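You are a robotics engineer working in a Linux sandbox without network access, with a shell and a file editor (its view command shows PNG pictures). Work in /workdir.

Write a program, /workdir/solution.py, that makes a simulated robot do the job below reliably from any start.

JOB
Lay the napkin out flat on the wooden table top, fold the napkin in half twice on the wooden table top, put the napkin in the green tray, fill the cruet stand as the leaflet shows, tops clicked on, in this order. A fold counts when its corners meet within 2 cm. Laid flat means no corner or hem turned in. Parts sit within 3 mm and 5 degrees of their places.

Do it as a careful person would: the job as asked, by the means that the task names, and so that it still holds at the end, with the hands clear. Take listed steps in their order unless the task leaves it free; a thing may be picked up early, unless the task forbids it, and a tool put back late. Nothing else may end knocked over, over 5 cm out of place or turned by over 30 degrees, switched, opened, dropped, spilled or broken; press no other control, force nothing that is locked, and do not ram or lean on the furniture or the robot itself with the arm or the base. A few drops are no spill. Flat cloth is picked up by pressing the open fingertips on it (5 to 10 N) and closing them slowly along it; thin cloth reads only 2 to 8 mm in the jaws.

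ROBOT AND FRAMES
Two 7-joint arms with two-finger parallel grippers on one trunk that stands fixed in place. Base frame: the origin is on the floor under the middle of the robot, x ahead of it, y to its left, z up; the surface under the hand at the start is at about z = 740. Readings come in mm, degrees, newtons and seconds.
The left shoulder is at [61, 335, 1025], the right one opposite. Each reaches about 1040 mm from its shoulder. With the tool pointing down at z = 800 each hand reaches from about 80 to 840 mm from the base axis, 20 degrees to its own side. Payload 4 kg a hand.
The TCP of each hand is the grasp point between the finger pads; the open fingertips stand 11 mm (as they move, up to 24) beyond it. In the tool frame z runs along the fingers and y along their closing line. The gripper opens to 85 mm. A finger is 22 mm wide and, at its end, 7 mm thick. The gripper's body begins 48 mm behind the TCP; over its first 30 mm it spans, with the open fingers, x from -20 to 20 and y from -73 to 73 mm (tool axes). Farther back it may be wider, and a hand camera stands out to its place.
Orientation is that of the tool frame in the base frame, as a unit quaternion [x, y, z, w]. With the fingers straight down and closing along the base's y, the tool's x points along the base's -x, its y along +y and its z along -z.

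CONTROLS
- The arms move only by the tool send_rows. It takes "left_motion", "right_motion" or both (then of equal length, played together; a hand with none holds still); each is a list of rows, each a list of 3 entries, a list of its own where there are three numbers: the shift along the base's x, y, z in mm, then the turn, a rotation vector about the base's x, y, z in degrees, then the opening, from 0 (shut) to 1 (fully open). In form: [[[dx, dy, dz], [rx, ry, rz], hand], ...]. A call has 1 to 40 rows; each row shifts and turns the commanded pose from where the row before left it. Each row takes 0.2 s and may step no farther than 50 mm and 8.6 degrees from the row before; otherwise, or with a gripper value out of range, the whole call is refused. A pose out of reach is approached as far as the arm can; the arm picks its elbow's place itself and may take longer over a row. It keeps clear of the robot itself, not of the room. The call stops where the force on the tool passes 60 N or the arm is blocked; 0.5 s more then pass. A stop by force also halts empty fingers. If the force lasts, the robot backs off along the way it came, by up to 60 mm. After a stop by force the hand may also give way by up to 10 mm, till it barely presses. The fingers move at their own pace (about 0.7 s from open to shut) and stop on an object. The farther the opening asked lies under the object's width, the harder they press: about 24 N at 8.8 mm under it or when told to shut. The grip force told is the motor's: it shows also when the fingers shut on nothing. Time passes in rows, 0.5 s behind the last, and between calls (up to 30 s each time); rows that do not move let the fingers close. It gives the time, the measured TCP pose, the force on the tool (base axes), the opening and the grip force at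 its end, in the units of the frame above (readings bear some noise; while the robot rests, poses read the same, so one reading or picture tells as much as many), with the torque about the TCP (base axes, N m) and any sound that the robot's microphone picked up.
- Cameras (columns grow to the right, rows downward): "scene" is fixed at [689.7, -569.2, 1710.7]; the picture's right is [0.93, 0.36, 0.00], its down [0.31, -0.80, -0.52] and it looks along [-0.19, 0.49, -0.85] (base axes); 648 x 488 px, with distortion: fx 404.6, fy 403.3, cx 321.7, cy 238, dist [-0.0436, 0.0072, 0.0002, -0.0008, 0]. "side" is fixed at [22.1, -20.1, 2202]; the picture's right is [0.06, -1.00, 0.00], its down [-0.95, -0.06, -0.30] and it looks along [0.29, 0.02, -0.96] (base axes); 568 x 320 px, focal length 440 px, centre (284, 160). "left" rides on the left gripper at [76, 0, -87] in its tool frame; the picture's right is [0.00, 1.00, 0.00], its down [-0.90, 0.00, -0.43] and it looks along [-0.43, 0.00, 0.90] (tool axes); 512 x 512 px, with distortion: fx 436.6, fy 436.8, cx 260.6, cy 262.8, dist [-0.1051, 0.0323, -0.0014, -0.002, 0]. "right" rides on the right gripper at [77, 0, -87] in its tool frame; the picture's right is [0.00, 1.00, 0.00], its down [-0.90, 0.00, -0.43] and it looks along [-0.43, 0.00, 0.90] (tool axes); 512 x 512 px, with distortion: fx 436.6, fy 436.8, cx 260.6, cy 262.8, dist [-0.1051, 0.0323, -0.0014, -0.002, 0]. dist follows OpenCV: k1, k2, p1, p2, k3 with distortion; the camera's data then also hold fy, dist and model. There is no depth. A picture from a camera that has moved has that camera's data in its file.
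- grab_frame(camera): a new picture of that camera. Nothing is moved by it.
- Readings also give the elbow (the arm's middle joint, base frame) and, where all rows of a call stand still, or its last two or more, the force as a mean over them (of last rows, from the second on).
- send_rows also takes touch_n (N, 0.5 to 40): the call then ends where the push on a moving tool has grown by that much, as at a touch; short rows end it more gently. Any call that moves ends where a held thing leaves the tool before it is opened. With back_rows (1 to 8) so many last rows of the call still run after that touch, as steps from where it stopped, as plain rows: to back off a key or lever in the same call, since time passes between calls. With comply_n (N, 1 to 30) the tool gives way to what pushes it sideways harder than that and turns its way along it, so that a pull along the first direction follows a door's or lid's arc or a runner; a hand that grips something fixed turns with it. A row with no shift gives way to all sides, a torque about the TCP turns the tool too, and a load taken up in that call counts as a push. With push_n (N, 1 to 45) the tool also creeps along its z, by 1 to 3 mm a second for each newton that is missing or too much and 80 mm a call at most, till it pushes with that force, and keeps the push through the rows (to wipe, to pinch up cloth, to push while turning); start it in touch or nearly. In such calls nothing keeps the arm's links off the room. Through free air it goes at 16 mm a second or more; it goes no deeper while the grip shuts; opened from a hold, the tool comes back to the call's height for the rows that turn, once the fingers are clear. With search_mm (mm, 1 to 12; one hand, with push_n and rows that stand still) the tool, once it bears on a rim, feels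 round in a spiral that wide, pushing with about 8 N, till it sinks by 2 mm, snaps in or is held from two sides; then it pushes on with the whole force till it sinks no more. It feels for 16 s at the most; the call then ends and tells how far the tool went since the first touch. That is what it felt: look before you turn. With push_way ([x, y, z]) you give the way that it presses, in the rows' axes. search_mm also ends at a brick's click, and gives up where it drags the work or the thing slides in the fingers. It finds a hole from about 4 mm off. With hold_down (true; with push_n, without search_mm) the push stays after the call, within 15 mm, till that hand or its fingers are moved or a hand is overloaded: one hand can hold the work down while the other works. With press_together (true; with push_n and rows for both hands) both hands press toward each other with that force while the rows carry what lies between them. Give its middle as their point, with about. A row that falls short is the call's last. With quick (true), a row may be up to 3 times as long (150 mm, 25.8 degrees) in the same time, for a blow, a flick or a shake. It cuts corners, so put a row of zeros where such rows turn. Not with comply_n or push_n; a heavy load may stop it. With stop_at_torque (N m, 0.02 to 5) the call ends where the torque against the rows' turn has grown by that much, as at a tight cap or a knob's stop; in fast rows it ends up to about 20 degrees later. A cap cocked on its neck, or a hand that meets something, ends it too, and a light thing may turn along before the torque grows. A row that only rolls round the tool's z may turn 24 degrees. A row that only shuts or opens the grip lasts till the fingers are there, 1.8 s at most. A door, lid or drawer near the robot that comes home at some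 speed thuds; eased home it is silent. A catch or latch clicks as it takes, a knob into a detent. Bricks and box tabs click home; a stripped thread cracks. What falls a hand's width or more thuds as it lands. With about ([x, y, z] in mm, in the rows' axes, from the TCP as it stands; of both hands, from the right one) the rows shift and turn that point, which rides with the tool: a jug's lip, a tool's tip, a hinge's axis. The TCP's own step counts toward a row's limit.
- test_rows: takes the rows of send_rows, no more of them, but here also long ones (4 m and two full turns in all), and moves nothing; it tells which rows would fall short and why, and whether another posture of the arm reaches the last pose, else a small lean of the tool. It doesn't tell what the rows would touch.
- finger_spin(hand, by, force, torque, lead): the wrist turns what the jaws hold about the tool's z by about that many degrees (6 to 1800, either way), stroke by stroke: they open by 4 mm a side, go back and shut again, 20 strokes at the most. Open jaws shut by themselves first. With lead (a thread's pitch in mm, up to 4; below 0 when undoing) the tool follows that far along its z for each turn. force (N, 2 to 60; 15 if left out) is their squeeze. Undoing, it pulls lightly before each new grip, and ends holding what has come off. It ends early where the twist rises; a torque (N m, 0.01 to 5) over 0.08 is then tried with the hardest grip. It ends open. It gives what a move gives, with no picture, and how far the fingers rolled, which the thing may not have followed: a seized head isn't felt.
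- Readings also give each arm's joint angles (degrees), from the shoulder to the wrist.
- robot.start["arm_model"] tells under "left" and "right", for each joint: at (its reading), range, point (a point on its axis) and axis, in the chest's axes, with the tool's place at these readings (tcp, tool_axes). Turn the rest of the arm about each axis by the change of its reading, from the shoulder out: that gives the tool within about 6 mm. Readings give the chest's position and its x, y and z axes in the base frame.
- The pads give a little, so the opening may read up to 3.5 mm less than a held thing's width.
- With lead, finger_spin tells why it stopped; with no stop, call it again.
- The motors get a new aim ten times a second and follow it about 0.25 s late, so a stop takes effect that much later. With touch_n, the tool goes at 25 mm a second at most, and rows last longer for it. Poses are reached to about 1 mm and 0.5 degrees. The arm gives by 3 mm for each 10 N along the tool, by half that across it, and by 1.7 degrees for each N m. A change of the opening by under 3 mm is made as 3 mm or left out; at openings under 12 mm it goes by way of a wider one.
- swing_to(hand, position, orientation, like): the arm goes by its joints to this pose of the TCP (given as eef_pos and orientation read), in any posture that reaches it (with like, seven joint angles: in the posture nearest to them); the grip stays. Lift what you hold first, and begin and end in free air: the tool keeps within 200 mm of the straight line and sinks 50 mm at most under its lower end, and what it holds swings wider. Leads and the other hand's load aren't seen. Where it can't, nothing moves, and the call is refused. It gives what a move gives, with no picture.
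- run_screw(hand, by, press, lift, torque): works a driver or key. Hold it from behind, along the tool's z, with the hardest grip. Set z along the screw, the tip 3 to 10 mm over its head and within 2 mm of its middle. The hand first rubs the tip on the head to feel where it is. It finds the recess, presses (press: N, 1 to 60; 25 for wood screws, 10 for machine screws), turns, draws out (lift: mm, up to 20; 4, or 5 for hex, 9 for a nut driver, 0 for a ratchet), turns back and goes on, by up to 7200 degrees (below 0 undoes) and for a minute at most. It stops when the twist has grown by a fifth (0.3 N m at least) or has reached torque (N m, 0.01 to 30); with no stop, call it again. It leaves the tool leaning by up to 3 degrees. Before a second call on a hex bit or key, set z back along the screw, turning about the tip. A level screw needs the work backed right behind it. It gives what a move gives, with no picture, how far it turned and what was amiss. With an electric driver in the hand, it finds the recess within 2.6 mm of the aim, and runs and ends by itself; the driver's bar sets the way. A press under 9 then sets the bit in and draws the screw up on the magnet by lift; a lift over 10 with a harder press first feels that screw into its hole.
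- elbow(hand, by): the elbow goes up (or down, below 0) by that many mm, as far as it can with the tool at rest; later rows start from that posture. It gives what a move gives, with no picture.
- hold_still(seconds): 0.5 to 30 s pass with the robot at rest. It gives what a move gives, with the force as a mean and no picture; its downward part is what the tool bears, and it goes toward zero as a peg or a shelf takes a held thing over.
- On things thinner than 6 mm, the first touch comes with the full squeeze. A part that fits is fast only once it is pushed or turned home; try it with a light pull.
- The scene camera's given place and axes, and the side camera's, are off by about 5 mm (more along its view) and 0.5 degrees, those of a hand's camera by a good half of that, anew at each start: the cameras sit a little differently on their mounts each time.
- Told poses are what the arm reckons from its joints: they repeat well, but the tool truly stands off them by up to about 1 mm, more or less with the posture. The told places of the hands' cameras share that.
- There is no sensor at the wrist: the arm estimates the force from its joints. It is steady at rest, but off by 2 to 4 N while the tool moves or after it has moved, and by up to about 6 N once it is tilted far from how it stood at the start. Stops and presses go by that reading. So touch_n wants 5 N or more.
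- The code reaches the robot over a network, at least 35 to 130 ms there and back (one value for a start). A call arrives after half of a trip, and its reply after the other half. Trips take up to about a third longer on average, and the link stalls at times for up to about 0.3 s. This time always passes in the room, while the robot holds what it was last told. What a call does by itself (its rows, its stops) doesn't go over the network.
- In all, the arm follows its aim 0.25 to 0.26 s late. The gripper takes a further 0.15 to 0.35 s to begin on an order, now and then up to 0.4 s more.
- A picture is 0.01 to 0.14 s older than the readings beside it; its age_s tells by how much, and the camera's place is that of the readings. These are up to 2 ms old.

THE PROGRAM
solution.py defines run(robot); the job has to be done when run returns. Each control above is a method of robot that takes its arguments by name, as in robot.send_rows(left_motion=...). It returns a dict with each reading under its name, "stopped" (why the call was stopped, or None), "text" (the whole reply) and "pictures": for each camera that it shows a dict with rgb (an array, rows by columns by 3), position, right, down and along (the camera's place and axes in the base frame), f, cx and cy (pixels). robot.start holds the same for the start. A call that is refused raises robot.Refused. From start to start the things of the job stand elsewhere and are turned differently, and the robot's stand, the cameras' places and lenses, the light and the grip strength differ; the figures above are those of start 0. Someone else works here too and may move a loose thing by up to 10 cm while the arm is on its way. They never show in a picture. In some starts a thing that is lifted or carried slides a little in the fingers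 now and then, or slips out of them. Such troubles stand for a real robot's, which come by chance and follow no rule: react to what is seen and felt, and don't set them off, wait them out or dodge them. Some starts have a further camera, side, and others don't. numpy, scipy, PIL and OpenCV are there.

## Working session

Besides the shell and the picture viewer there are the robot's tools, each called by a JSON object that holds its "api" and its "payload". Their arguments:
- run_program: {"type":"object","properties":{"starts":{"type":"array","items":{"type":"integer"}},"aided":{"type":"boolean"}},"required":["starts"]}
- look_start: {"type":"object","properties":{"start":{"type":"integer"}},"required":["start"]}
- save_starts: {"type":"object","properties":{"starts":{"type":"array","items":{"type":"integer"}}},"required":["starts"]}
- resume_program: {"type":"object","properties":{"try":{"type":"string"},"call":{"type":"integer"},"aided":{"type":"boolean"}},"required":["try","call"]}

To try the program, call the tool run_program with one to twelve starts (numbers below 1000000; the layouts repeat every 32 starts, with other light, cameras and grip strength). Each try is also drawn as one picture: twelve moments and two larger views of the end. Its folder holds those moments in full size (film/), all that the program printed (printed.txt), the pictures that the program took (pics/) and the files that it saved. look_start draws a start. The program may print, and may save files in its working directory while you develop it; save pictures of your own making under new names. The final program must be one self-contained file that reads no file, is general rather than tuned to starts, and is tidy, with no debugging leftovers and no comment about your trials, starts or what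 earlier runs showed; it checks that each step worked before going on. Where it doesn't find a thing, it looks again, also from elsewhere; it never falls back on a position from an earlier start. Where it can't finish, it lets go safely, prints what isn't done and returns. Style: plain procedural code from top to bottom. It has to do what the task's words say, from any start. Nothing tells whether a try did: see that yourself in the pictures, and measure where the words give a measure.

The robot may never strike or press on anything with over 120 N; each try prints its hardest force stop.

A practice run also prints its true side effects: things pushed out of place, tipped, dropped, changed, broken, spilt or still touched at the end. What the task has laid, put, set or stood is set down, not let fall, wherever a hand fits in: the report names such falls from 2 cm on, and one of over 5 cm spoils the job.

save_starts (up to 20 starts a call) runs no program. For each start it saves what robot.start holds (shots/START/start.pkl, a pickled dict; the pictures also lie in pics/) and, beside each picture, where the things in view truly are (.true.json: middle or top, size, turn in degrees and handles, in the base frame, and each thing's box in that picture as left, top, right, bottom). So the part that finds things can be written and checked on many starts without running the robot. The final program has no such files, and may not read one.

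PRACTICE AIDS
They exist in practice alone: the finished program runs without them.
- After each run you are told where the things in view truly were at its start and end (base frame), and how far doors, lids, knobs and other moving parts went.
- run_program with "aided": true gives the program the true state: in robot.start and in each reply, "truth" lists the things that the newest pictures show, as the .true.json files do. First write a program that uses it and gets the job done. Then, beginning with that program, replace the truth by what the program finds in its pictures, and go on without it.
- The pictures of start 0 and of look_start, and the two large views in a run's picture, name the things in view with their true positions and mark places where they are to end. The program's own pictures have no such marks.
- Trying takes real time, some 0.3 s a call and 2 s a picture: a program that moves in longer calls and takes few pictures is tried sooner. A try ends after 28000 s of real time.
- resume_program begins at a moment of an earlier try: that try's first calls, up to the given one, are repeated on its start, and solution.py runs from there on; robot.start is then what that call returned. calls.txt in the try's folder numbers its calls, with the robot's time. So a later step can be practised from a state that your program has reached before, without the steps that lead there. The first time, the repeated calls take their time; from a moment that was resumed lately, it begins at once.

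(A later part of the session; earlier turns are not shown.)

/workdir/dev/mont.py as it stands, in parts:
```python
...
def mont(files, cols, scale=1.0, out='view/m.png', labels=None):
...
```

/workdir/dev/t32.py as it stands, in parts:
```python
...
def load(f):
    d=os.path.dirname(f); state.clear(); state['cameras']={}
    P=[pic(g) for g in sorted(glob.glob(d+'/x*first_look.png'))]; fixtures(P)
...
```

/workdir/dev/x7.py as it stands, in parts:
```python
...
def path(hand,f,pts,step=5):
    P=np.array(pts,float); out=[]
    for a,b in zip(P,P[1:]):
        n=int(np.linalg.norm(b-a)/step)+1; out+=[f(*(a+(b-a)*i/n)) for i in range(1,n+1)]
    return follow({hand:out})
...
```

{"api": "run_program", "payload": {"starts": [682,684,685,686,687,688,689,690,691,692,693,694]}}

```text
start 682: the program ran to its end; ended at 631 s after 450 calls; force stops 0; side effects: none; picture: runs/088_start682/film.png
truly, at the start (base frame, mm): napkin middle [394.0, -68.0, 752.0], its own corners [[367.0, -21.0, 741.0], [491.0, -23.0, 741.0], [534.0, -57.0, 741.0], [295.0, -136.0, 741.0]], 37% lying open; wooden table top top [585.0, -235.0, 740.0], turned -90.0 degrees; napkin tray top [328.0, 274.0, 745.0], turned -82.0 degrees; cruet stand middle [339.0, -268.0, 761.0], turned -60.0 degrees; oil cruet middle [495.0, -268.0, 802.0], turned 93.0 degrees; vinegar cruet middle [542.0, -593.0, 794.0], turned -5.0 degrees; cheese shaker middle [543.0, -182.0, 776.0], turned 8.0 degrees; chili shaker middle [648.0, -477.0, 776.0], turned 18.0 degrees; pourer middle [373.0, -417.0, 761.0], turned 96.0 degrees; pourer middle [348.0, -559.0, 753.0], turned -25.0 degrees; shaker top middle [460.0, -457.0, 756.0], turned -90.0 degrees; shaker top middle [537.0,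 -472.0, 756.0], turned 19.0 degrees; white serving board middle [425.0, -375.0, 744.0], turned -90.0 degrees; green tray middle [328.0, 274.0, 751.0], turned -82.0 degrees; cruet leaflet middle [745.0, -171.0, 873.0], turned -88.0 degrees
truly, at the end (base frame, mm): napkin middle [335.0, 276.0, 748.0], its own corners [[419.0, 210.0, 746.0], [419.0, 217.0, 746.0], [409.0, 205.0, 748.0], [414.0, 205.0, 746.0]], 26% lying open; wooden table top top [585.0, -235.0, 740.0], turned -90.0 degrees; napkin tray top [328.0, 274.0, 745.0], turned -82.0 degrees; cruet stand middle [428.0, -672.0, 753.0], turned -60.0 degrees; oil cruet middle [442.0, -625.0, 799.0], turned 63.0 degrees; vinegar cruet middle [476.0, -686.0, 799.0], turned -20.0 degrees; cheese shaker middle [383.0, -660.0, 781.0], turned 8.0 degrees; chili shaker middle [415.0, -721.0, 781.0], turned 41.0 degrees; pourer middle [442.0, -625.0, 862.0], turned 13.0 degrees; pourer middle [476.0, -686.0, 861.0], turned -173.0 degrees; shaker top middle [383.0, -660.0, 815.0], turned -90.0 degrees; shaker top middle [415.0, -721.0, 815.0], turned 22.0 degrees; white serving board middle [425.0, -375.0, 744.0], turned -90.0 degrees; green tray middle [328.0, 274.0, 751.0], turned -82.0 degrees; yellow t-shirt middle [555.0, 679.0, 742.0], its own corners (two of the hem, then the upper outer ends) [[721.0, 911.0, 742.0], [388.0, 911.0, 742.0], [302.0, 564.0, 743.0], [807.0, 564.0, 743.0]], the middle of its top edge [555.0, 476.0, 742.0], 100% lying open; cruet leaflet middle [745.0, -171.0, 873.0], turned -88.0 degrees

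start 684: the program ran to its end; ended at 686 s after 494 calls; force stops 0; side effects: none; picture: runs/088_start684/film.png
truly, at the start (base frame, mm): napkin middle [481.0, -7.0, 756.0], its own corners [[465.0, 27.0, 741.0], [510.0, 72.0, 750.0], [627.0, -11.0, 746.0], [418.0, -89.0, 741.0]], 32% lying open; wooden table top top [685.0, -135.0, 740.0], turned -90.0 degrees; napkin tray top [417.0, 305.0, 745.0], turned -96.0 degrees; cruet stand middle [406.0, -177.0, 761.0], turned -78.0 degrees; oil cruet middle [662.0, -184.0, 802.0], turned 77.0 degrees; vinegar cruet middle [660.0, -275.0, 802.0], turned -90.0 degrees; cheese shaker middle [573.0, -110.0, 776.0], turned -15.0 degrees; chili shaker middle [786.0, -353.0, 776.0], turned 8.0 degrees; pourer middle [385.0, -376.0, 761.0], turned -21.0 degrees; pourer middle [509.0, -345.0, 761.0], turned 150.0 degrees; shaker top middle [560.0, -357.0, 756.0], turned -90.0 degrees; shaker top middle [629.0, -442.0, 748.0], turned 48.0 degrees; white serving board middle [525.0, -275.0, 744.0], turned -90.0 degrees; green tray middle [417.0, 305.0, 751.0], turned -96.0 degrees; cruet leaflet middle [812.0, -60.0, 873.0], turned -90.0 degrees
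truly, at the end (base frame, mm): napkin middle [425.0, 309.0, 748.0], its own corners [[496.0, 222.0, 746.0], [493.0, 225.0, 746.0], [490.0, 237.0, 753.0], [486.0, 233.0, 753.0]], 26% lying open; wooden table top top [685.0, -135.0, 740.0], turned -90.0 degrees; napkin tray top [417.0, 305.0, 745.0], turned -96.0 degrees; cruet stand middle [441.0, -266.0, 761.0], turned -78.0 degrees; oil cruet middle [468.0, -225.0, 807.0], turned 77.0 degrees; vinegar cruet middle [483.0, -291.0, 807.0], turned -120.0 degrees; cheese shaker middle [402.0, -240.0, 789.0], turned 1.0 degrees; chili shaker middle [417.0, -306.0, 789.0], turned 86.0 degrees; pourer middle [483.0, -291.0, 869.0], turned -47.0 degrees; pourer middle [468.0, -225.0, 870.0], turned -42.0 degrees; shaker top middle [402.0, -240.0, 823.0], turned -47.0 degrees; shaker top middle [417.0, -306.0, 822.0], turned 28.0 degrees; green tray middle [417.0, 305.0, 751.0], turned -96.0 degrees; white serving board middle [525.0, -275.0, 744.0], turned -90.0 degrees

start 685: the program ran to its end; ended at 785 s after 522 calls; force stops 0; side effects: none; picture: runs/088_start685/film.png
truly, at the start (base frame, mm): napkin middle [419.0, -21.0, 755.0], its own corners [[403.0, 23.0, 741.0], [462.0, 61.0, 741.0], [514.0, -36.0, 741.0], [321.0, -90.0, 741.0]], 34% lying open; wooden table top top [585.0, -185.0, 740.0], turned -90.0 degrees; napkin tray top [312.0, 302.0, 745.0], turned -90.0 degrees; cruet stand middle [304.0, -203.0, 760.0], turned -154.0 degrees; oil cruet middle [564.0, -126.0, 794.0], turned 116.0 degrees; vinegar cruet middle [527.0, -484.0, 794.0], turned 85.0 degrees; cheese shaker middle [479.0, -154.0, 776.0], turned 123.0 degrees; chili shaker middle [691.0, -442.0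, 776.0], turned -131.0 degrees; pourer middle [286.0, -336.0, 761.0], turned -58.0 degrees; pourer middle [269.0, -458.0, 753.0], turned -135.0 degrees; shaker top middle [449.0, -503.0, 748.0], turned 22.0 degrees; shaker top middle [658.0, -345.0, 748.0], turned -154.0 degrees; white serving board middle [425.0, -325.0, 744.0], turned -90.0 degrees; green tray middle [312.0, 302.0, 751.0], turned -90.0 degrees; cruet leaflet middle [736.0, -88.0, 873.0], turned -89.0 degrees
truly, at the end (base frame, mm): napkin middle [315.0, 298.0, 748.0], its own corners [[383.0, 220.0, 750.0], [381.0, 219.0, 750.0], [382.0, 219.0, 749.0], [381.0, 218.0, 746.0]], 26% lying open; wooden table top top [585.0, -185.0, 740.0], turned -90.0 degrees; napkin tray top [312.0, 302.0, 745.0], turned -90.0 degrees; cruet stand middle [445.0, -320.0, 761.0], turned -153.0 degrees; oil cruet middle [459.0, -273.0, 807.0], turned 151.0 degrees; vinegar cruet middle [491.0, -334.0, 807.0], turned 91.0 degrees; cheese shaker middle [400.0, -305.0, 789.0], turned 155.0 degrees; chili shaker middle [429.0, -367.0, 789.0], turned -109.0 degrees; pourer middle [491.0, -334.0, 869.0], turned -24.0 degrees; pourer middle [459.0, -273.0, 870.0], turned -8.0 degrees; shaker top middle [400.0, -305.0, 822.0], turned 38.0 degrees; shaker top middle [429.0, -367.0, 822.0], turned -94.0 degrees; white serving board middle [425.0, -325.0, 744.0], turned -90.0 degrees; green tray middle [312.0, 302.0, 751.0], turned -90.0 degrees

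start 686: the program ran to its end; ended at 616 s after 433 calls; force stops 0; side effects: none; picture: runs/088_start686/film.png
truly, at the start (base frame, mm): napkin middle [450.0, -52.0, 754.0], its own corners [[423.0, -4.0, 740.0], [487.0, 33.0, 748.0], [611.0, -68.0, 741.0], [363.0, -135.0, 741.0]], 38% lying open; wooden table top top [635.0, -235.0, 740.0], turned -90.0 degrees; napkin tray top [385.0, 245.0, 745.0], turned -107.0 degrees; cruet stand middle [350.0, -339.0, 761.0], turned 119.0 degrees; oil cruet middle [536.0, -299.0, 802.0], turned -180.0 degrees; vinegar cruet middle [706.0, -406.0, 794.0], turned -107.0 degrees; cheese shaker middle [507.0, -202.0, 776.0], turned 76.0 degrees; chili shaker middle [604.0, -390.0, 784.0], turned -15.0 degrees; pourer middle [365.0, -456.0, 761.0], turned 71.0 degrees; pourer middle [404.0, -559.0, 753.0], turned -81.0 degrees; shaker top middle [510.0, -457.0, 756.0], turned -90.0 degrees; shaker top middle [593.0, -544.0, 748.0], turned 58.0 degrees; white serving board middle [475.0, -375.0, 744.0], turned -90.0 degrees; green tray middle [385.0, 245.0, 751.0], turned -107.0 degrees; cruet leaflet middle [787.0, -136.0, 873.0], turned -92.0 degrees
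truly, at the end (base frame, mm): napkin middle [391.0, 244.0, 748.0], its own corners [[439.0, 151.0, 749.0], [437.0, 150.0, 746.0], [438.0, 154.0, 751.0], [437.0, 148.0, 750.0]], 26% lying open; wooden table top top [635.0, -235.0, 740.0], turned -90.0 degrees; napkin tray top [385.0, 245.0, 745.0], turned -107.0 degrees; cruet stand middle [354.0, -683.0, 753.0], turned 119.0 degrees; oil cruet middle [368.0, -636.0, 799.0], turned 135.0 degrees; vinegar cruet middle [401.0, -696.0, 799.0], turned -147.0 degrees; cheese shaker middle [306.0, -669.0, 781.0], turned 107.0 degrees; chili shaker middle [340.0, -729.0, 781.0], turned -29.0 degrees; pourer middle [401.0, -696.0, 861.0], turned -30.0 degrees; pourer middle [368.0, -636.0, 861.0], turned -169.0 degrees; shaker top middle [340.0, -729.0, 814.0], turned -91.0 degrees; shaker top middle [306.0, -669.0, 815.0], turned 61.0 degrees; white serving board middle [475.0, -375.0, 744.0], turned -90.0 degrees; green tray middle [385.0, 245.0, 751.0], turned -107.0 degrees; yellow t-shirt middle [605.0, 679.0, 742.0], its own corners (two of the hem, then the upper outer ends) [[772.0, 910.0, 742.0], [439.0, 910.0, 742.0], [353.0, 564.0, 743.0], [857.0, 564.0, 743.0]], the middle of its top edge [605.0, 476.0, 742.0], 100% lying open

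start 687: the program ran to its end; ended at 1003 s after 653 calls; force stops 0; side effects: none; picture: runs/088_start687/film.png
truly, at the start (base frame, mm): napkin middle [517.0, -83.0, 754.0], its own corners [[477.0, -51.0, 741.0], [518.0, 12.0, 741.0], [639.0, -97.0, 741.0], [438.0, -182.0, 741.0]], 37% lying open; wooden table top top [685.0, -235.0, 740.0], turned -90.0 degrees; napkin tray top [448.0, 214.0, 745.0], turned -93.0 degrees; cruet stand middle [450.0, -335.0, 761.0], turned -90.0 degrees; oil cruet middle [615.0, -207.0, 794.0], turned -108.0 degrees; vinegar cruet middle [780.0, -430.0, 794.0], turned 12.0 degrees; cheese shaker middle [676.0, -305.0, 784.0], turned 23.0 degrees; chili shaker middle [567.0, -578.0, 776.0], turned -173.0 degrees; pourer middle [454.0, -444.0, 761.0], turned 174.0 degrees; pourer middle [468.0, -510.0, 752.0], turned -130.0 degrees; shaker top middle [545.0, -448.0, 756.0], turned 101.0 degrees; shaker top middle [569.0, -379.0, 756.0], turned 60.0 degrees; white serving board middle [525.0, -375.0, 744.0], turned -90.0 degrees; green tray middle [448.0, 214.0, 751.0], turned -93.0 degrees
truly, at the end (base frame, mm): napkin middle [456.0, 217.0, 748.0], its own corners [[529.0, 149.0, 749.0], [524.0, 139.0, 749.0], [527.0, 137.0, 746.0], [526.0, 139.0, 746.0]], 26% lying open; wooden table top top [685.0, -235.0, 740.0], turned -90.0 degrees; napkin tray top [448.0, 214.0, 745.0], turned -93.0 degrees; cruet stand middle [451.0, -337.0, 761.0], turned -90.0 degrees; oil cruet middle [486.0, -304.0, 807.0], turned -108.0 degrees; vinegar cruet middle [486.0, -370.0, 807.0], turned 72.0 degrees; cheese shaker middle [418.0, -303.0, 789.0], turned 37.0 degrees; chili shaker middle [418.0, -372.0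, 789.0], turned 169.0 degrees; pourer middle [486.0, -370.0, 869.0], turned 15.0 degrees; pourer middle [486.0, -304.0, 869.0], turned 107.0 degrees; shaker top middle [418.0, -372.0, 822.0], turned 71.0 degrees; shaker top middle [418.0, -302.0, 823.0], turned 89.0 degrees; white serving board middle [526.0, -376.0, 744.0], turned -90.0 degrees; green tray middle [448.0, 214.0, 751.0], turned -93.0 degrees

start 688: the program ran to its end; ended at 650 s after 461 calls; force stops 0; side effects: none; picture: runs/088_start688/film.png
truly, at the start (base frame, mm): napkin middle [522.0, -86.0, 760.0], its own corners [[479.0, -62.0, 740.0], [530.0, -3.0, 747.0], [674.0, -57.0, 741.0], [446.0, -188.0, 772.0]], 37% lying open; wooden table top top [685.0, -185.0, 740.0], turned -90.0 degrees; napkin tray top [420.0, 278.0, 745.0], turned -91.0 degrees; cruet stand middle [500.0, -180.0, 759.0], turned 71.0 degrees; oil cruet middle [672.0, -271.0, 802.0], turned 152.0 degrees; vinegar cruet middle [811.0, -365.0, 794.0], turned 76.0 degrees; cheese shaker middle [667.0, -162.0, 776.0], turned 168.0 degrees; chili shaker middle [767.0, -442.0, 776.0], turned -91.0 degrees; pourer middle [452.0, -500.0, 753.0], turned -141.0 degrees; pourer middle [505.0, -428.0, 761.0], turned 109.0 degrees; shaker top middle [560.0, -407.0, 756.0], turned -90.0 degrees; shaker top middle [634.0, -509.0, 748.0], turned 158.0 degrees; green tray middle [420.0, 278.0, 751.0], turned -91.0 degrees
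truly, at the end (base frame, mm): napkin middle [433.0, 270.0, 748.0], its own corners [[503.0, 194.0, 747.0], [505.0, 193.0, 746.0], [497.0, 186.0, 747.0], [496.0, 186.0, 747.0]], 26% lying open; wooden table top top [685.0, -185.0, 740.0], turned -90.0 degrees; napkin tray top [420.0, 278.0, 745.0], turned -91.0 degrees; cruet stand middle [442.0, -317.0, 761.0], turned 71.0 degrees; oil cruet middle [422.0, -274.0, 807.0], turned 166.0 degrees; vinegar cruet middle [487.0, -296.0, 807.0], turned 80.0 degrees; cheese shaker middle [399.0, -336.0, 789.0], turned -161.0 degrees; chili shaker middle [463.0, -359.0, 789.0], turned -62.0 degrees; pourer middle [487.0, -296.0, 869.0], turned -5.0 degrees; pourer middle [421.0, -274.0, 870.0], turned 107.0 degrees; shaker top middle [462.0, -359.0, 823.0], turned -46.0 degrees; shaker top middle [399.0, -336.0, 822.0], turned -160.0 degrees; white serving board middle [525.0, -325.0, 744.0], turned -90.0 degrees; green tray middle [420.0, 278.0, 751.0], turned -91.0 degrees

start 689: the program ran to its end; ended at 1034 s after 644 calls; force stops 0; side effects: none; picture: runs/088_start689/film.png
truly, at the start (base frame, mm): napkin middle [438.0, -137.0, 754.0], its own corners [[405.0, -104.0, 741.0], [432.0, -39.0, 750.0], [559.0, -101.0, 741.0], [364.0, -230.0, 741.0]], 34% lying open; wooden table top top [585.0, -285.0, 740.0], turned -90.0 degrees; napkin tray top [348.0, 163.0, 745.0], turned -93.0 degrees; cruet stand middle [347.0, -292.0, 760.0], turned 63.0 degrees; oil cruet middle [549.0, -237.0, 762.0], turned -2.0 degrees; vinegar cruet middle [673.0, -580.0, 794.0], turned -160.0 degrees; cheese shaker middle [477.0, -345.0, 784.0], turned -90.0 degrees; chili shaker middle [525.0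, -594.0, 762.0], turned 1.0 degrees; pourer middle [287.0, -427.0, 761.0], turned 86.0 degrees; pourer middle [395.0, -448.0, 761.0], turned 38.0 degrees; shaker top middle [447.0, -461.0, 756.0], turned 10.0 degrees; shaker top middle [652.0, -463.0, 748.0], turned 172.0 degrees; white serving board middle [425.0, -425.0, 744.0], turned -90.0 degrees; green tray middle [348.0, 163.0, 751.0], turned -93.0 degrees; cruet leaflet middle [754.0, -182.0, 873.0], turned -84.0 degrees
truly, at the end (base frame, mm): napkin middle [460.0, -143.0, 745.0], its own corners [[594.0, -7.0, 760.0], [314.0, -19.0, 741.0], [330.0, -283.0, 741.0], [585.0, -269.0, 741.0]], 73% lying open; wooden table top top [585.0, -285.0, 740.0], turned -90.0 degrees; napkin tray top [348.0, 163.0, 745.0], turned -93.0 degrees; cruet stand middle [345.0, -648.0, 753.0], turned 63.0 degrees; oil cruet middle [332.0, -602.0, 799.0], turned -146.0 degrees; vinegar cruet middle [391.0, -633.0, 799.0], turned 171.0 degrees; cheese shaker middle [301.0, -664.0, 781.0], turned -150.0 degrees; chili shaker middle [362.0, -694.0, 781.0], turned -60.0 degrees; pourer middle [332.0, -602.0, 861.0], turned -46.0 degrees; pourer middle [391.0, -633.0, 861.0], turned 64.0 degrees; shaker top middle [362.0, -694.0, 814.0], turned -39.0 degrees; shaker top middle [301.0, -664.0, 814.0], turned 114.0 degrees; white serving board middle [425.0, -425.0, 744.0], turned -90.0 degrees; yellow t-shirt middle [555.0, 629.0, 742.0], its own corners (two of the hem, then the upper outer ends) [[722.0, 860.0, 742.0], [389.0, 860.0, 742.0], [303.0, 514.0, 743.0], [807.0, 514.0, 743.0]], the middle of its top edge [555.0, 426.0, 742.0], 100% lying open; green tray middle [348.0, 163.0, 751.0], turned -93.0 degrees; cruet leaflet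 middle [754.0, -182.0, 873.0], turned -84.0 degrees
Not done: the napkin (the napkin could not be laid flat)

start 690: the program ran to its end; ended at 674 s after 502 calls; force stops 0; side effects: none; picture: runs/088_start690/film.png
truly, at the start (base frame, mm): napkin middle [423.0, -193.0, 756.0], its own corners [[383.0, -160.0, 741.0], [436.0, -98.0, 741.0], [584.0, -180.0, 741.0], [353.0, -293.0, 772.0]], 38% lying open; wooden table top top [585.0, -285.0, 740.0], turned -90.0 degrees; napkin tray top [340.0, 204.0, 745.0], turned -102.0 degrees; cruet stand middle [342.0, -322.0, 761.0], turned -55.0 degrees; oil cruet middle [551.0, -329.0, 802.0], turned 160.0 degrees; vinegar cruet middle [466.0, -624.0, 794.0], turned -141.0 degrees; cheese shaker middle [477.0, -345.0, 784.0], turned -90.0 degrees; chili shaker middle [570.0, -594.0, 776.0], turned 130.0 degrees; pourer middle [315.0, -594.0, 750.0], turned 62.0 degrees; pourer middle [393.0, -604.0, 753.0], turned 124.0 degrees; shaker top middle [460.0, -507.0, 756.0], turned -90.0 degrees; shaker top middle [483.0, -431.0, 756.0], turned -94.0 degrees; white serving board middle [425.0, -425.0, 744.0], turned -90.0 degrees; cruet leaflet middle [727.0, -244.0, 873.0], turned -91.0 degrees; green tray middle [340.0, 204.0, 751.0], turned -102.0 degrees
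truly, at the end (base frame, mm): napkin middle [353.0, 207.0, 748.0], its own corners [[415.0, 123.0, 746.0], [419.0, 123.0, 746.0], [415.0, 124.0, 752.0], [412.0, 122.0, 747.0]], 26% lying open; wooden table top top [585.0, -285.0, 740.0], turned -90.0 degrees; napkin tray top [340.0, 204.0, 745.0], turned -102.0 degrees; cruet stand middle [329.0, -731.0, 753.0], turned -55.0 degrees; oil cruet middle [339.0, -684.0, 799.0], turned 117.0 degrees; vinegar cruet middle [377.0, -739.0, 799.0], turned -156.0 degrees; cheese shaker middle [284.0, -723.0, 781.0], turned -178.0 degrees; chili shaker middle [322.0, -779.0, 781.0], turned 60.0 degrees; pourer middle [339.0, -684.0, 861.0], turned 58.0 degrees; pourer middle [377.0, -739.0, 861.0], turned -52.0 degrees; shaker top middle [284.0, -723.0, 814.0], turned -163.0 degrees; shaker top middle [322.0, -779.0, 814.0], turned -93.0 degrees; white serving board middle [426.0, -433.0, 744.0], turned -88.0 degrees; cruet leaflet middle [727.0, -244.0, 873.0], turned -91.0 degrees; green tray middle [340.0, 204.0, 751.0], turned -102.0 degrees; yellow t-shirt middle [555.0, 629.0, 742.0], its own corners (two of the hem, then the upper outer ends) [[721.0, 861.0, 742.0], [388.0, 861.0, 742.0], [302.0, 514.0, 743.0], [807.0, 514.0, 743.0]], the middle of its top edge [555.0, 426.0, 742.0], 100% lying open

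start 691: the program ran to its end; ended at 941 s after 596 calls; force stops 0; side effects: none; picture: runs/088_start691/film.png
truly, at the start (base frame, mm): napkin middle [503.0, 23.0, 756.0], its own corners [[460.0, 55.0, 741.0], [518.0, 111.0, 741.0], [636.0, -7.0, 741.0], [421.0, -64.0, 741.0]], 34% lying open; wooden table top top [635.0, -135.0, 740.0], turned -90.0 degrees; napkin tray top [367.0, 357.0, 745.0], turned -94.0 degrees; cruet stand middle [370.0, -175.0, 761.0], turned 148.0 degrees; oil cruet middle [508.0, -233.0, 802.0], turned -161.0 degrees; vinegar cruet middle [705.0, -293.0, 794.0], turned -89.0 degrees; cheese shaker middle [561.0, -106.0, 776.0], turned -48.0 degrees; chili shaker middle [576.0, -466.0, 776.0], turned 37.0 degrees; pourer middle [320.0, -346.0, 761.0], turned 51.0 degrees; pourer middle [409.0, -460.0, 753.0], turned -54.0 degrees; shaker top middle [507.0, -310.0, 756.0], turned 17.0 degrees; shaker top middle [660.0, -368.0, 753.0], turned 155.0 degrees; green tray middle [367.0, 357.0, 751.0], turned -94.0 degrees; white serving board middle [475.0, -275.0, 744.0], turned -90.0 degrees; cruet leaflet middle [785.0, -27.0, 873.0], turned -90.0 degrees
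truly, at the end (base frame, mm): napkin middle [585.0, 49.0, 750.0], its own corners [[592.0, 106.0, 741.0], [610.0, -112.0, 747.0], [634.0, -98.0, 753.0], [579.0, 105.0, 740.0]], 28% lying open; wooden table top top [635.0, -135.0, 740.0], turned -90.0 degrees; napkin tray top [367.0, 357.0, 745.0], turned -94.0 degrees; cruet stand middle [357.0, -576.0, 753.0], turned 148.0 degrees; oil cruet middle [346.0, -529.0, 799.0], turned 154.0 degrees; vinegar cruet middle [405.0, -565.0, 799.0], turned -119.0 degrees; cheese shaker middle [311.0, -588.0, 781.0], turned -149.0 degrees; chili shaker middle [369.0, -623.0, 781.0], turned -22.0 degrees; pourer middle [405.0, -565.0, 861.0], turned 63.0 degrees; pourer middle [346.0, -529.0, 862.0], turned -161.0 degrees; shaker top middle [369.0, -623.0, 815.0], turned -57.0 degrees; shaker top middle [311.0, -588.0, 814.0], turned 72.0 degrees; green tray middle [367.0, 357.0, 751.0], turned -94.0 degrees; white serving board middle [475.0, -275.0, 744.0], turned -90.0 degrees
Not done: the napkin (the napkin could not be laid flat)

start 692: the program ran to its end; ended at 914 s after 626 calls; force stops 0; side effects: none; picture: runs/088_start692/film.png
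truly, at the start (base frame, mm): napkin middle [489.0, -153.0, 755.0], its own corners [[446.0, -117.0, 741.0], [505.0, -62.0, 746.0], [645.0, -133.0, 741.0], [428.0, -256.0, 741.0]], 35% lying open; wooden table top top [585.0, -285.0, 740.0], turned -90.0 degrees; napkin tray top [319.0, 153.0, 745.0], turned -97.0 degrees; cruet stand middle [350.0, -385.0, 761.0], turned -90.0 degrees; oil cruet middle [577.0, -255.0, 794.0], turned -76.0 degrees; vinegar cruet middle [506.0, -443.0, 802.0], turned 1.0 degrees; cheese shaker middle [468.0, -313.0, 784.0], turned 17.0 degrees; chili shaker middle [677.0, -584.0, 776.0], turned 144.0 degrees; pourer middle [418.0, -600.0, 753.0], turned -32.0 degrees; pourer middle [427.0, -660.0, 753.0], turned 43.0 degrees; shaker top middle [460.0, -507.0, 756.0], turned -90.0 degrees; shaker top middle [676.0, -488.0, 748.0], turned -134.0 degrees; white serving board middle [425.0, -425.0, 744.0], turned -90.0 degrees; green tray middle [319.0, 153.0, 751.0], turned -97.0 degrees; cruet leaflet middle [751.0, -187.0, 873.0], turned -96.0 degrees
truly, at the end (base frame, mm): napkin middle [350.0, -80.0, 745.0], its own corners [[258.0, -146.0, 758.0], [282.0, -153.0, 741.0], [272.0, -141.0, 741.0], [298.0, -152.0, 753.0]], 27% lying open; wooden table top top [585.0, -285.0, 740.0], turned -90.0 degrees; napkin tray top [319.0, 152.0, 745.0], turned -97.0 degrees; cruet stand middle [306.0, -725.0, 753.0], turned -135.0 degrees; oil cruet middle [307.0, -676.0, 799.0], turned -136.0 degrees; vinegar cruet middle [354.0, -724.0, 799.0], turned -44.0 degrees; cheese shaker middle [257.0, -725.0, 781.0], turned -74.0 degrees; chili shaker middle [307.0, -772.0, 781.0], turned 69.0 degrees; pourer middle [354.0, -724.0, 861.0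], turned 69.0 degrees; pourer middle [307.0, -676.0, 861.0], turned -14.0 degrees; shaker top middle [307.0, -772.0, 814.0], turned -149.0 degrees; shaker top middle [257.0, -725.0, 814.0], turned 148.0 degrees; white serving board middle [425.0, -425.0, 744.0], turned -90.0 degrees; yellow t-shirt middle [555.0, 629.0, 742.0], its own corners (two of the hem, then the upper outer ends) [[721.0, 861.0, 742.0], [388.0, 861.0, 742.0], [302.0, 514.0, 743.0], [807.0, 514.0, 743.0]], the middle of its top edge [555.0, 426.0, 742.0], 100% lying open; green tray middle [319.0, 152.0, 751.0], turned -97.0 degrees; cruet leaflet middle [751.0, -187.0, 873.0], turned -96.0 degrees
Not done: the napkin (the napkin could not be laid flat)

start 693: the program ran to its end; ended at 724 s after 459 calls; force stops 1, the hardest at 62 N; side effects: none; picture: runs/088_start693/film.png
truly, at the start (base frame, mm): napkin middle [448.0, -28.0, 754.0], its own corners [[425.0, 10.0, 741.0], [473.0, 49.0, 769.0], [588.0, -18.0, 741.0], [373.0, -118.0, 741.0]], 34% lying open; wooden table top top [685.0, -185.0, 740.0], turned -90.0 degrees; napkin tray top [458.0, 308.0, 745.0], turned -88.0 degrees; cruet stand middle [450.0, -285.0, 761.0], turned -90.0 degrees; oil cruet middle [557.0, -149.0, 794.0], turned -166.0 degrees; vinegar cruet middle [580.0, -523.0, 794.0], turned -85.0 degrees; cheese shaker middle [644.0, -231.0, 784.0], turned 170.0 degrees; chili shaker middle [562.0, -319.0, 784.0], turned 56.0 degrees; pourer middle [503.0, -527.0, 753.0], turned 74.0 degrees; pourer middle [440.0, -530.0, 753.0], turned 68.0 degrees; shaker top middle [549.0, -422.0, 756.0], turned 5.0 degrees; shaker top middle [764.0, -344.0, 748.0], turned -21.0 degrees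; white serving board middle [525.0, -325.0, 744.0], turned -90.0 degrees; green tray middle [458.0, 308.0, 751.0], turned -88.0 degrees
truly, at the end (base frame, mm): napkin middle [450.0, 304.0, 747.0], its own corners [[516.0, 221.0, 747.0], [517.0, 219.0, 746.0], [510.0, 227.0, 751.0], [509.0, 220.0, 748.0]], 26% lying open; wooden table top top [685.0, -185.0, 740.0], turned -90.0 degrees; napkin tray top [458.0, 308.0, 745.0], turned -88.0 degrees; cruet stand middle [452.0, -282.0, 761.0], turned -96.0 degrees; oil cruet middle [490.0, -252.0, 807.0], turned 164.0 degrees; vinegar cruet middle [483.0, -319.0, 807.0], turned -25.0 degrees; cheese shaker middle [421.0, -244.0, 789.0], turned 149.0 degrees; chili shaker middle [416.0, -312.0, 789.0], turned 31.0 degrees; pourer middle [490.0, -252.0, 869.0], turned 67.0 degrees; pourer middle [483.0, -319.0, 869.0], turned -51.0 degrees; shaker top middle [416.0, -312.0, 823.0], turned 45.0 degrees; shaker top middle [421.0, -244.0, 822.0], turned 9.0 degrees; green tray middle [458.0, 308.0, 751.0], turned -88.0 degrees; white serving board middle [525.0, -325.0, 744.0], turned -90.0 degrees

start 694: the program ran to its end; ended at 722 s after 500 calls; force stops 0; side effects: none; picture: runs/088_start694/film.png
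truly, at the start (base frame, mm): napkin middle [564.0, 10.0, 756.0], its own corners [[516.0, 46.0, 741.0], [584.0, 97.0, 741.0], [676.0, -6.0, 741.0], [495.0, -84.0, 742.0]], 34% lying open; wooden table top top [685.0, -135.0, 740.0], turned -90.0 degrees; napkin tray top [441.0, 361.0, 745.0], turned -82.0 degrees; cruet stand middle [439.0, -182.0, 761.0], turned 72.0 degrees; oil cruet middle [660.0, -195.0, 802.0], turned -90.0 degrees; vinegar cruet middle [627.0, -442.0, 794.0], turned -79.0 degrees; cheese shaker middle [584.0, -110.0, 776.0], turned 146.0 degrees; chili shaker middle [577.0, -275.0, 784.0], turned -90.0 degrees; pourer middle [539.0, -436.0, 753.0], turned -109.0 degrees; pourer middle [402.0, -455.0, 753.0], turned 109.0 degrees; shaker top middle [560.0, -357.0, 756.0], turned -90.0 degrees; shaker top middle [777.0, -326.0, 748.0], turned -41.0 degrees; white serving board middle [525.0, -275.0, 744.0], turned -90.0 degrees; green tray middle [441.0, 361.0, 751.0], turned -82.0 degrees; cruet leaflet middle [862.0, -36.0, 873.0], turned -103.0 degrees
truly, at the end (base frame, mm): napkin middle [441.0, 363.0, 748.0], its own corners [[523.0, 292.0, 746.0], [526.0, 295.0, 746.0], [511.0, 296.0, 749.0], [514.0, 295.0, 747.0]], 26% lying open; wooden table top top [685.0, -135.0, 740.0], turned -90.0 degrees; napkin tray top [441.0, 361.0, 745.0], turned -82.0 degrees; cruet stand middle [435.0, -273.0, 761.0], turned 72.0 degrees; oil cruet middle [414.0, -231.0, 807.0], turned -88.0 degrees; vinegar cruet middle [479.0, -251.0, 807.0], turned -49.0 degrees; cheese shaker middle [394.0, -294.0, 789.0], turned 177.0 degrees; chili shaker middle [458.0, -315.0, 789.0], turned -55.0 degrees; pourer middle [414.0, -231.0, 869.0], turned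 19.0 degrees; pourer middle [479.0, -251.0, 870.0], turned -176.0 degrees; shaker top middle [394.0, -294.0, 822.0], turned -60.0 degrees; shaker top middle [458.0, -315.0, 823.0], turned -26.0 degrees; green tray middle [441.0, 361.0, 751.0], turned -82.0 degrees; white serving board middle [525.0, -275.0, 744.0], turned -90.0 degrees
```

```bash
cd /workdir; python3 dev/u1.py 088_start689 088_start691 088_start692 088_start687 | cut -c1-1500; cat dev/u2.py | head -20; grep -n -i "force\|stopp" runs/088_start693/calls.txt | head
```

```text
689 58:0.34 90:0.34 146:0.85 201:0.97 232:1.00 312:0.26 314:0.25 316:0.26 359:0.55 404:0.65 462:0.70 518:0.85 572:0.79 635:0.82 693:0.80
691 48:0.34 82:0.34 137:0.95 161:0.97 181:0.98 202:0.98 223:0.97 275:0.99 298:1.00 383:0.26 432:0.19 434:0.19 476:0.15 478:0.15 524:0.20 570:0.20 572:0.20 619:0.23 668:0.27 670:0.27
692 57:0.36 108:0.37 163:0.96 210:0.99 230:1.00 304:0.26 310:0.26 325:0.26 351:0.09 389:0.09 422:0.42 465:0.51 511:0.91 540:0.98 560:0.99 562:0.99 647:0.27 650:0.27 652:0.27
687 64:0.37 76:0.37 130:0.93 165:0.96 185:0.96 206:0.96 274:0.96 307:0.99 328:1.00 349:0.99 419:0.93 452:0.99 474:1.00 522:0.95 554:1.00 575:1.00 653:0.26 659:0.26 676:0.26
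import sys,pickle; sys.path.insert(0,'/workdir/dev'); from mont import mont
run,out,t0,t1,cols,sc=sys.argv[1],sys.argv[2],*map(float,sys.argv[3:7])
O=[o for o in pickle.load(open(f'/tmp/u_{run}.pkl','rb')) if t0<=o['t']<=t1]; O=[o for o,n in zip(O,O[1:]+[None]) if not n or n['t']-o['t']>3]
mont([o['im'] for o in O],int(cols),sc,out,['']*len(O))
```

```bash
cd /workdir; python3 dev/u1.py 088_start682 088_start684 088_start685 088_start686 088_start688 088_start690 088_start693 088_start694 | cut -c1-300; python3 - <<'E'
import sys,pickle; sys.path.insert(0,'/workdir/dev'); from mont import mont
ims=[];tags=[]
for s,ts in (('689',(232,312,359,404,462,518,572,635,693)),('691',(298,383,432,476,670)),('692',(230,304,325,351,562,647))):
    O=pickle.load(open(f'/tmp/u_088_start{s}.pkl','rb'))
    for t in ts:
        o=min(O,key=lambda o:abs(o['t']-t)); ims.append(o['im']); tags.append(s)
mont(ims,5,0.9,'/tmp/f088.png',tags)
ims=[];tags=[]
for s in (682,684,685,686,687,688,690,693,694):
    O=pickle.load(open(f'/tmp/u_088_start{s}.pkl','rb')); k=[k for k in O[0] if k not in('im','t')]
    sh=lambda o:o.get('share',o.get('sh'))
    i=max(i for i,o in enumerate(O) if sh(o) and sh(o)>0.9)
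    for o in (O[i],O[i+1],O[-1]): ims.append(o['im']); tags.append(str(s))
mont(ims,9,0.55,'/tmp/s088.png',tags)
E
```

```text
682 64:0.37 95:0.36 150:0.87 186:0.95 206:0.97 231:0.98 319:0.26 326:0.26 342:0.26
684 90:0.33 119:0.33 164:0.91 209:0.93 229:0.97 249:0.98 268:0.98 369:0.26 375:0.26 390:0.26
685 59:0.34 89:0.34 141:0.87 194:0.91 217:0.95 237:0.97 255:0.98 273:0.98 327:0.95 360:1.00 449:0.26 455:0.26 471:0.26
686 56:0.38 88:0.38 149:0.97 180:1.00 200:1.00 290:0.26 296:0.25 312:0.25
688 59:0.38 77:0.38 97:0.43 99:0.43 127:0.43 181:0.96 214:0.99 236:0.99 325:0.25 330:0.25 347:0.26
690 53:0.38 71:0.45 105:0.44 156:0.88 182:0.92 204:0.95 224:0.98 242:0.98 323:0.26 329:0.26 345:0.26
693 95:0.34 106:0.34 168:0.97 193:0.99 216:1.00 308:0.26 313:0.26 329:0.26
694 62:0.34 64:0.34 93:0.34 96:0.34 144:0.86 198:0.93 235:0.99 237:0.99 257:0.99 278:1.00 279:1.00 404:0.26
```

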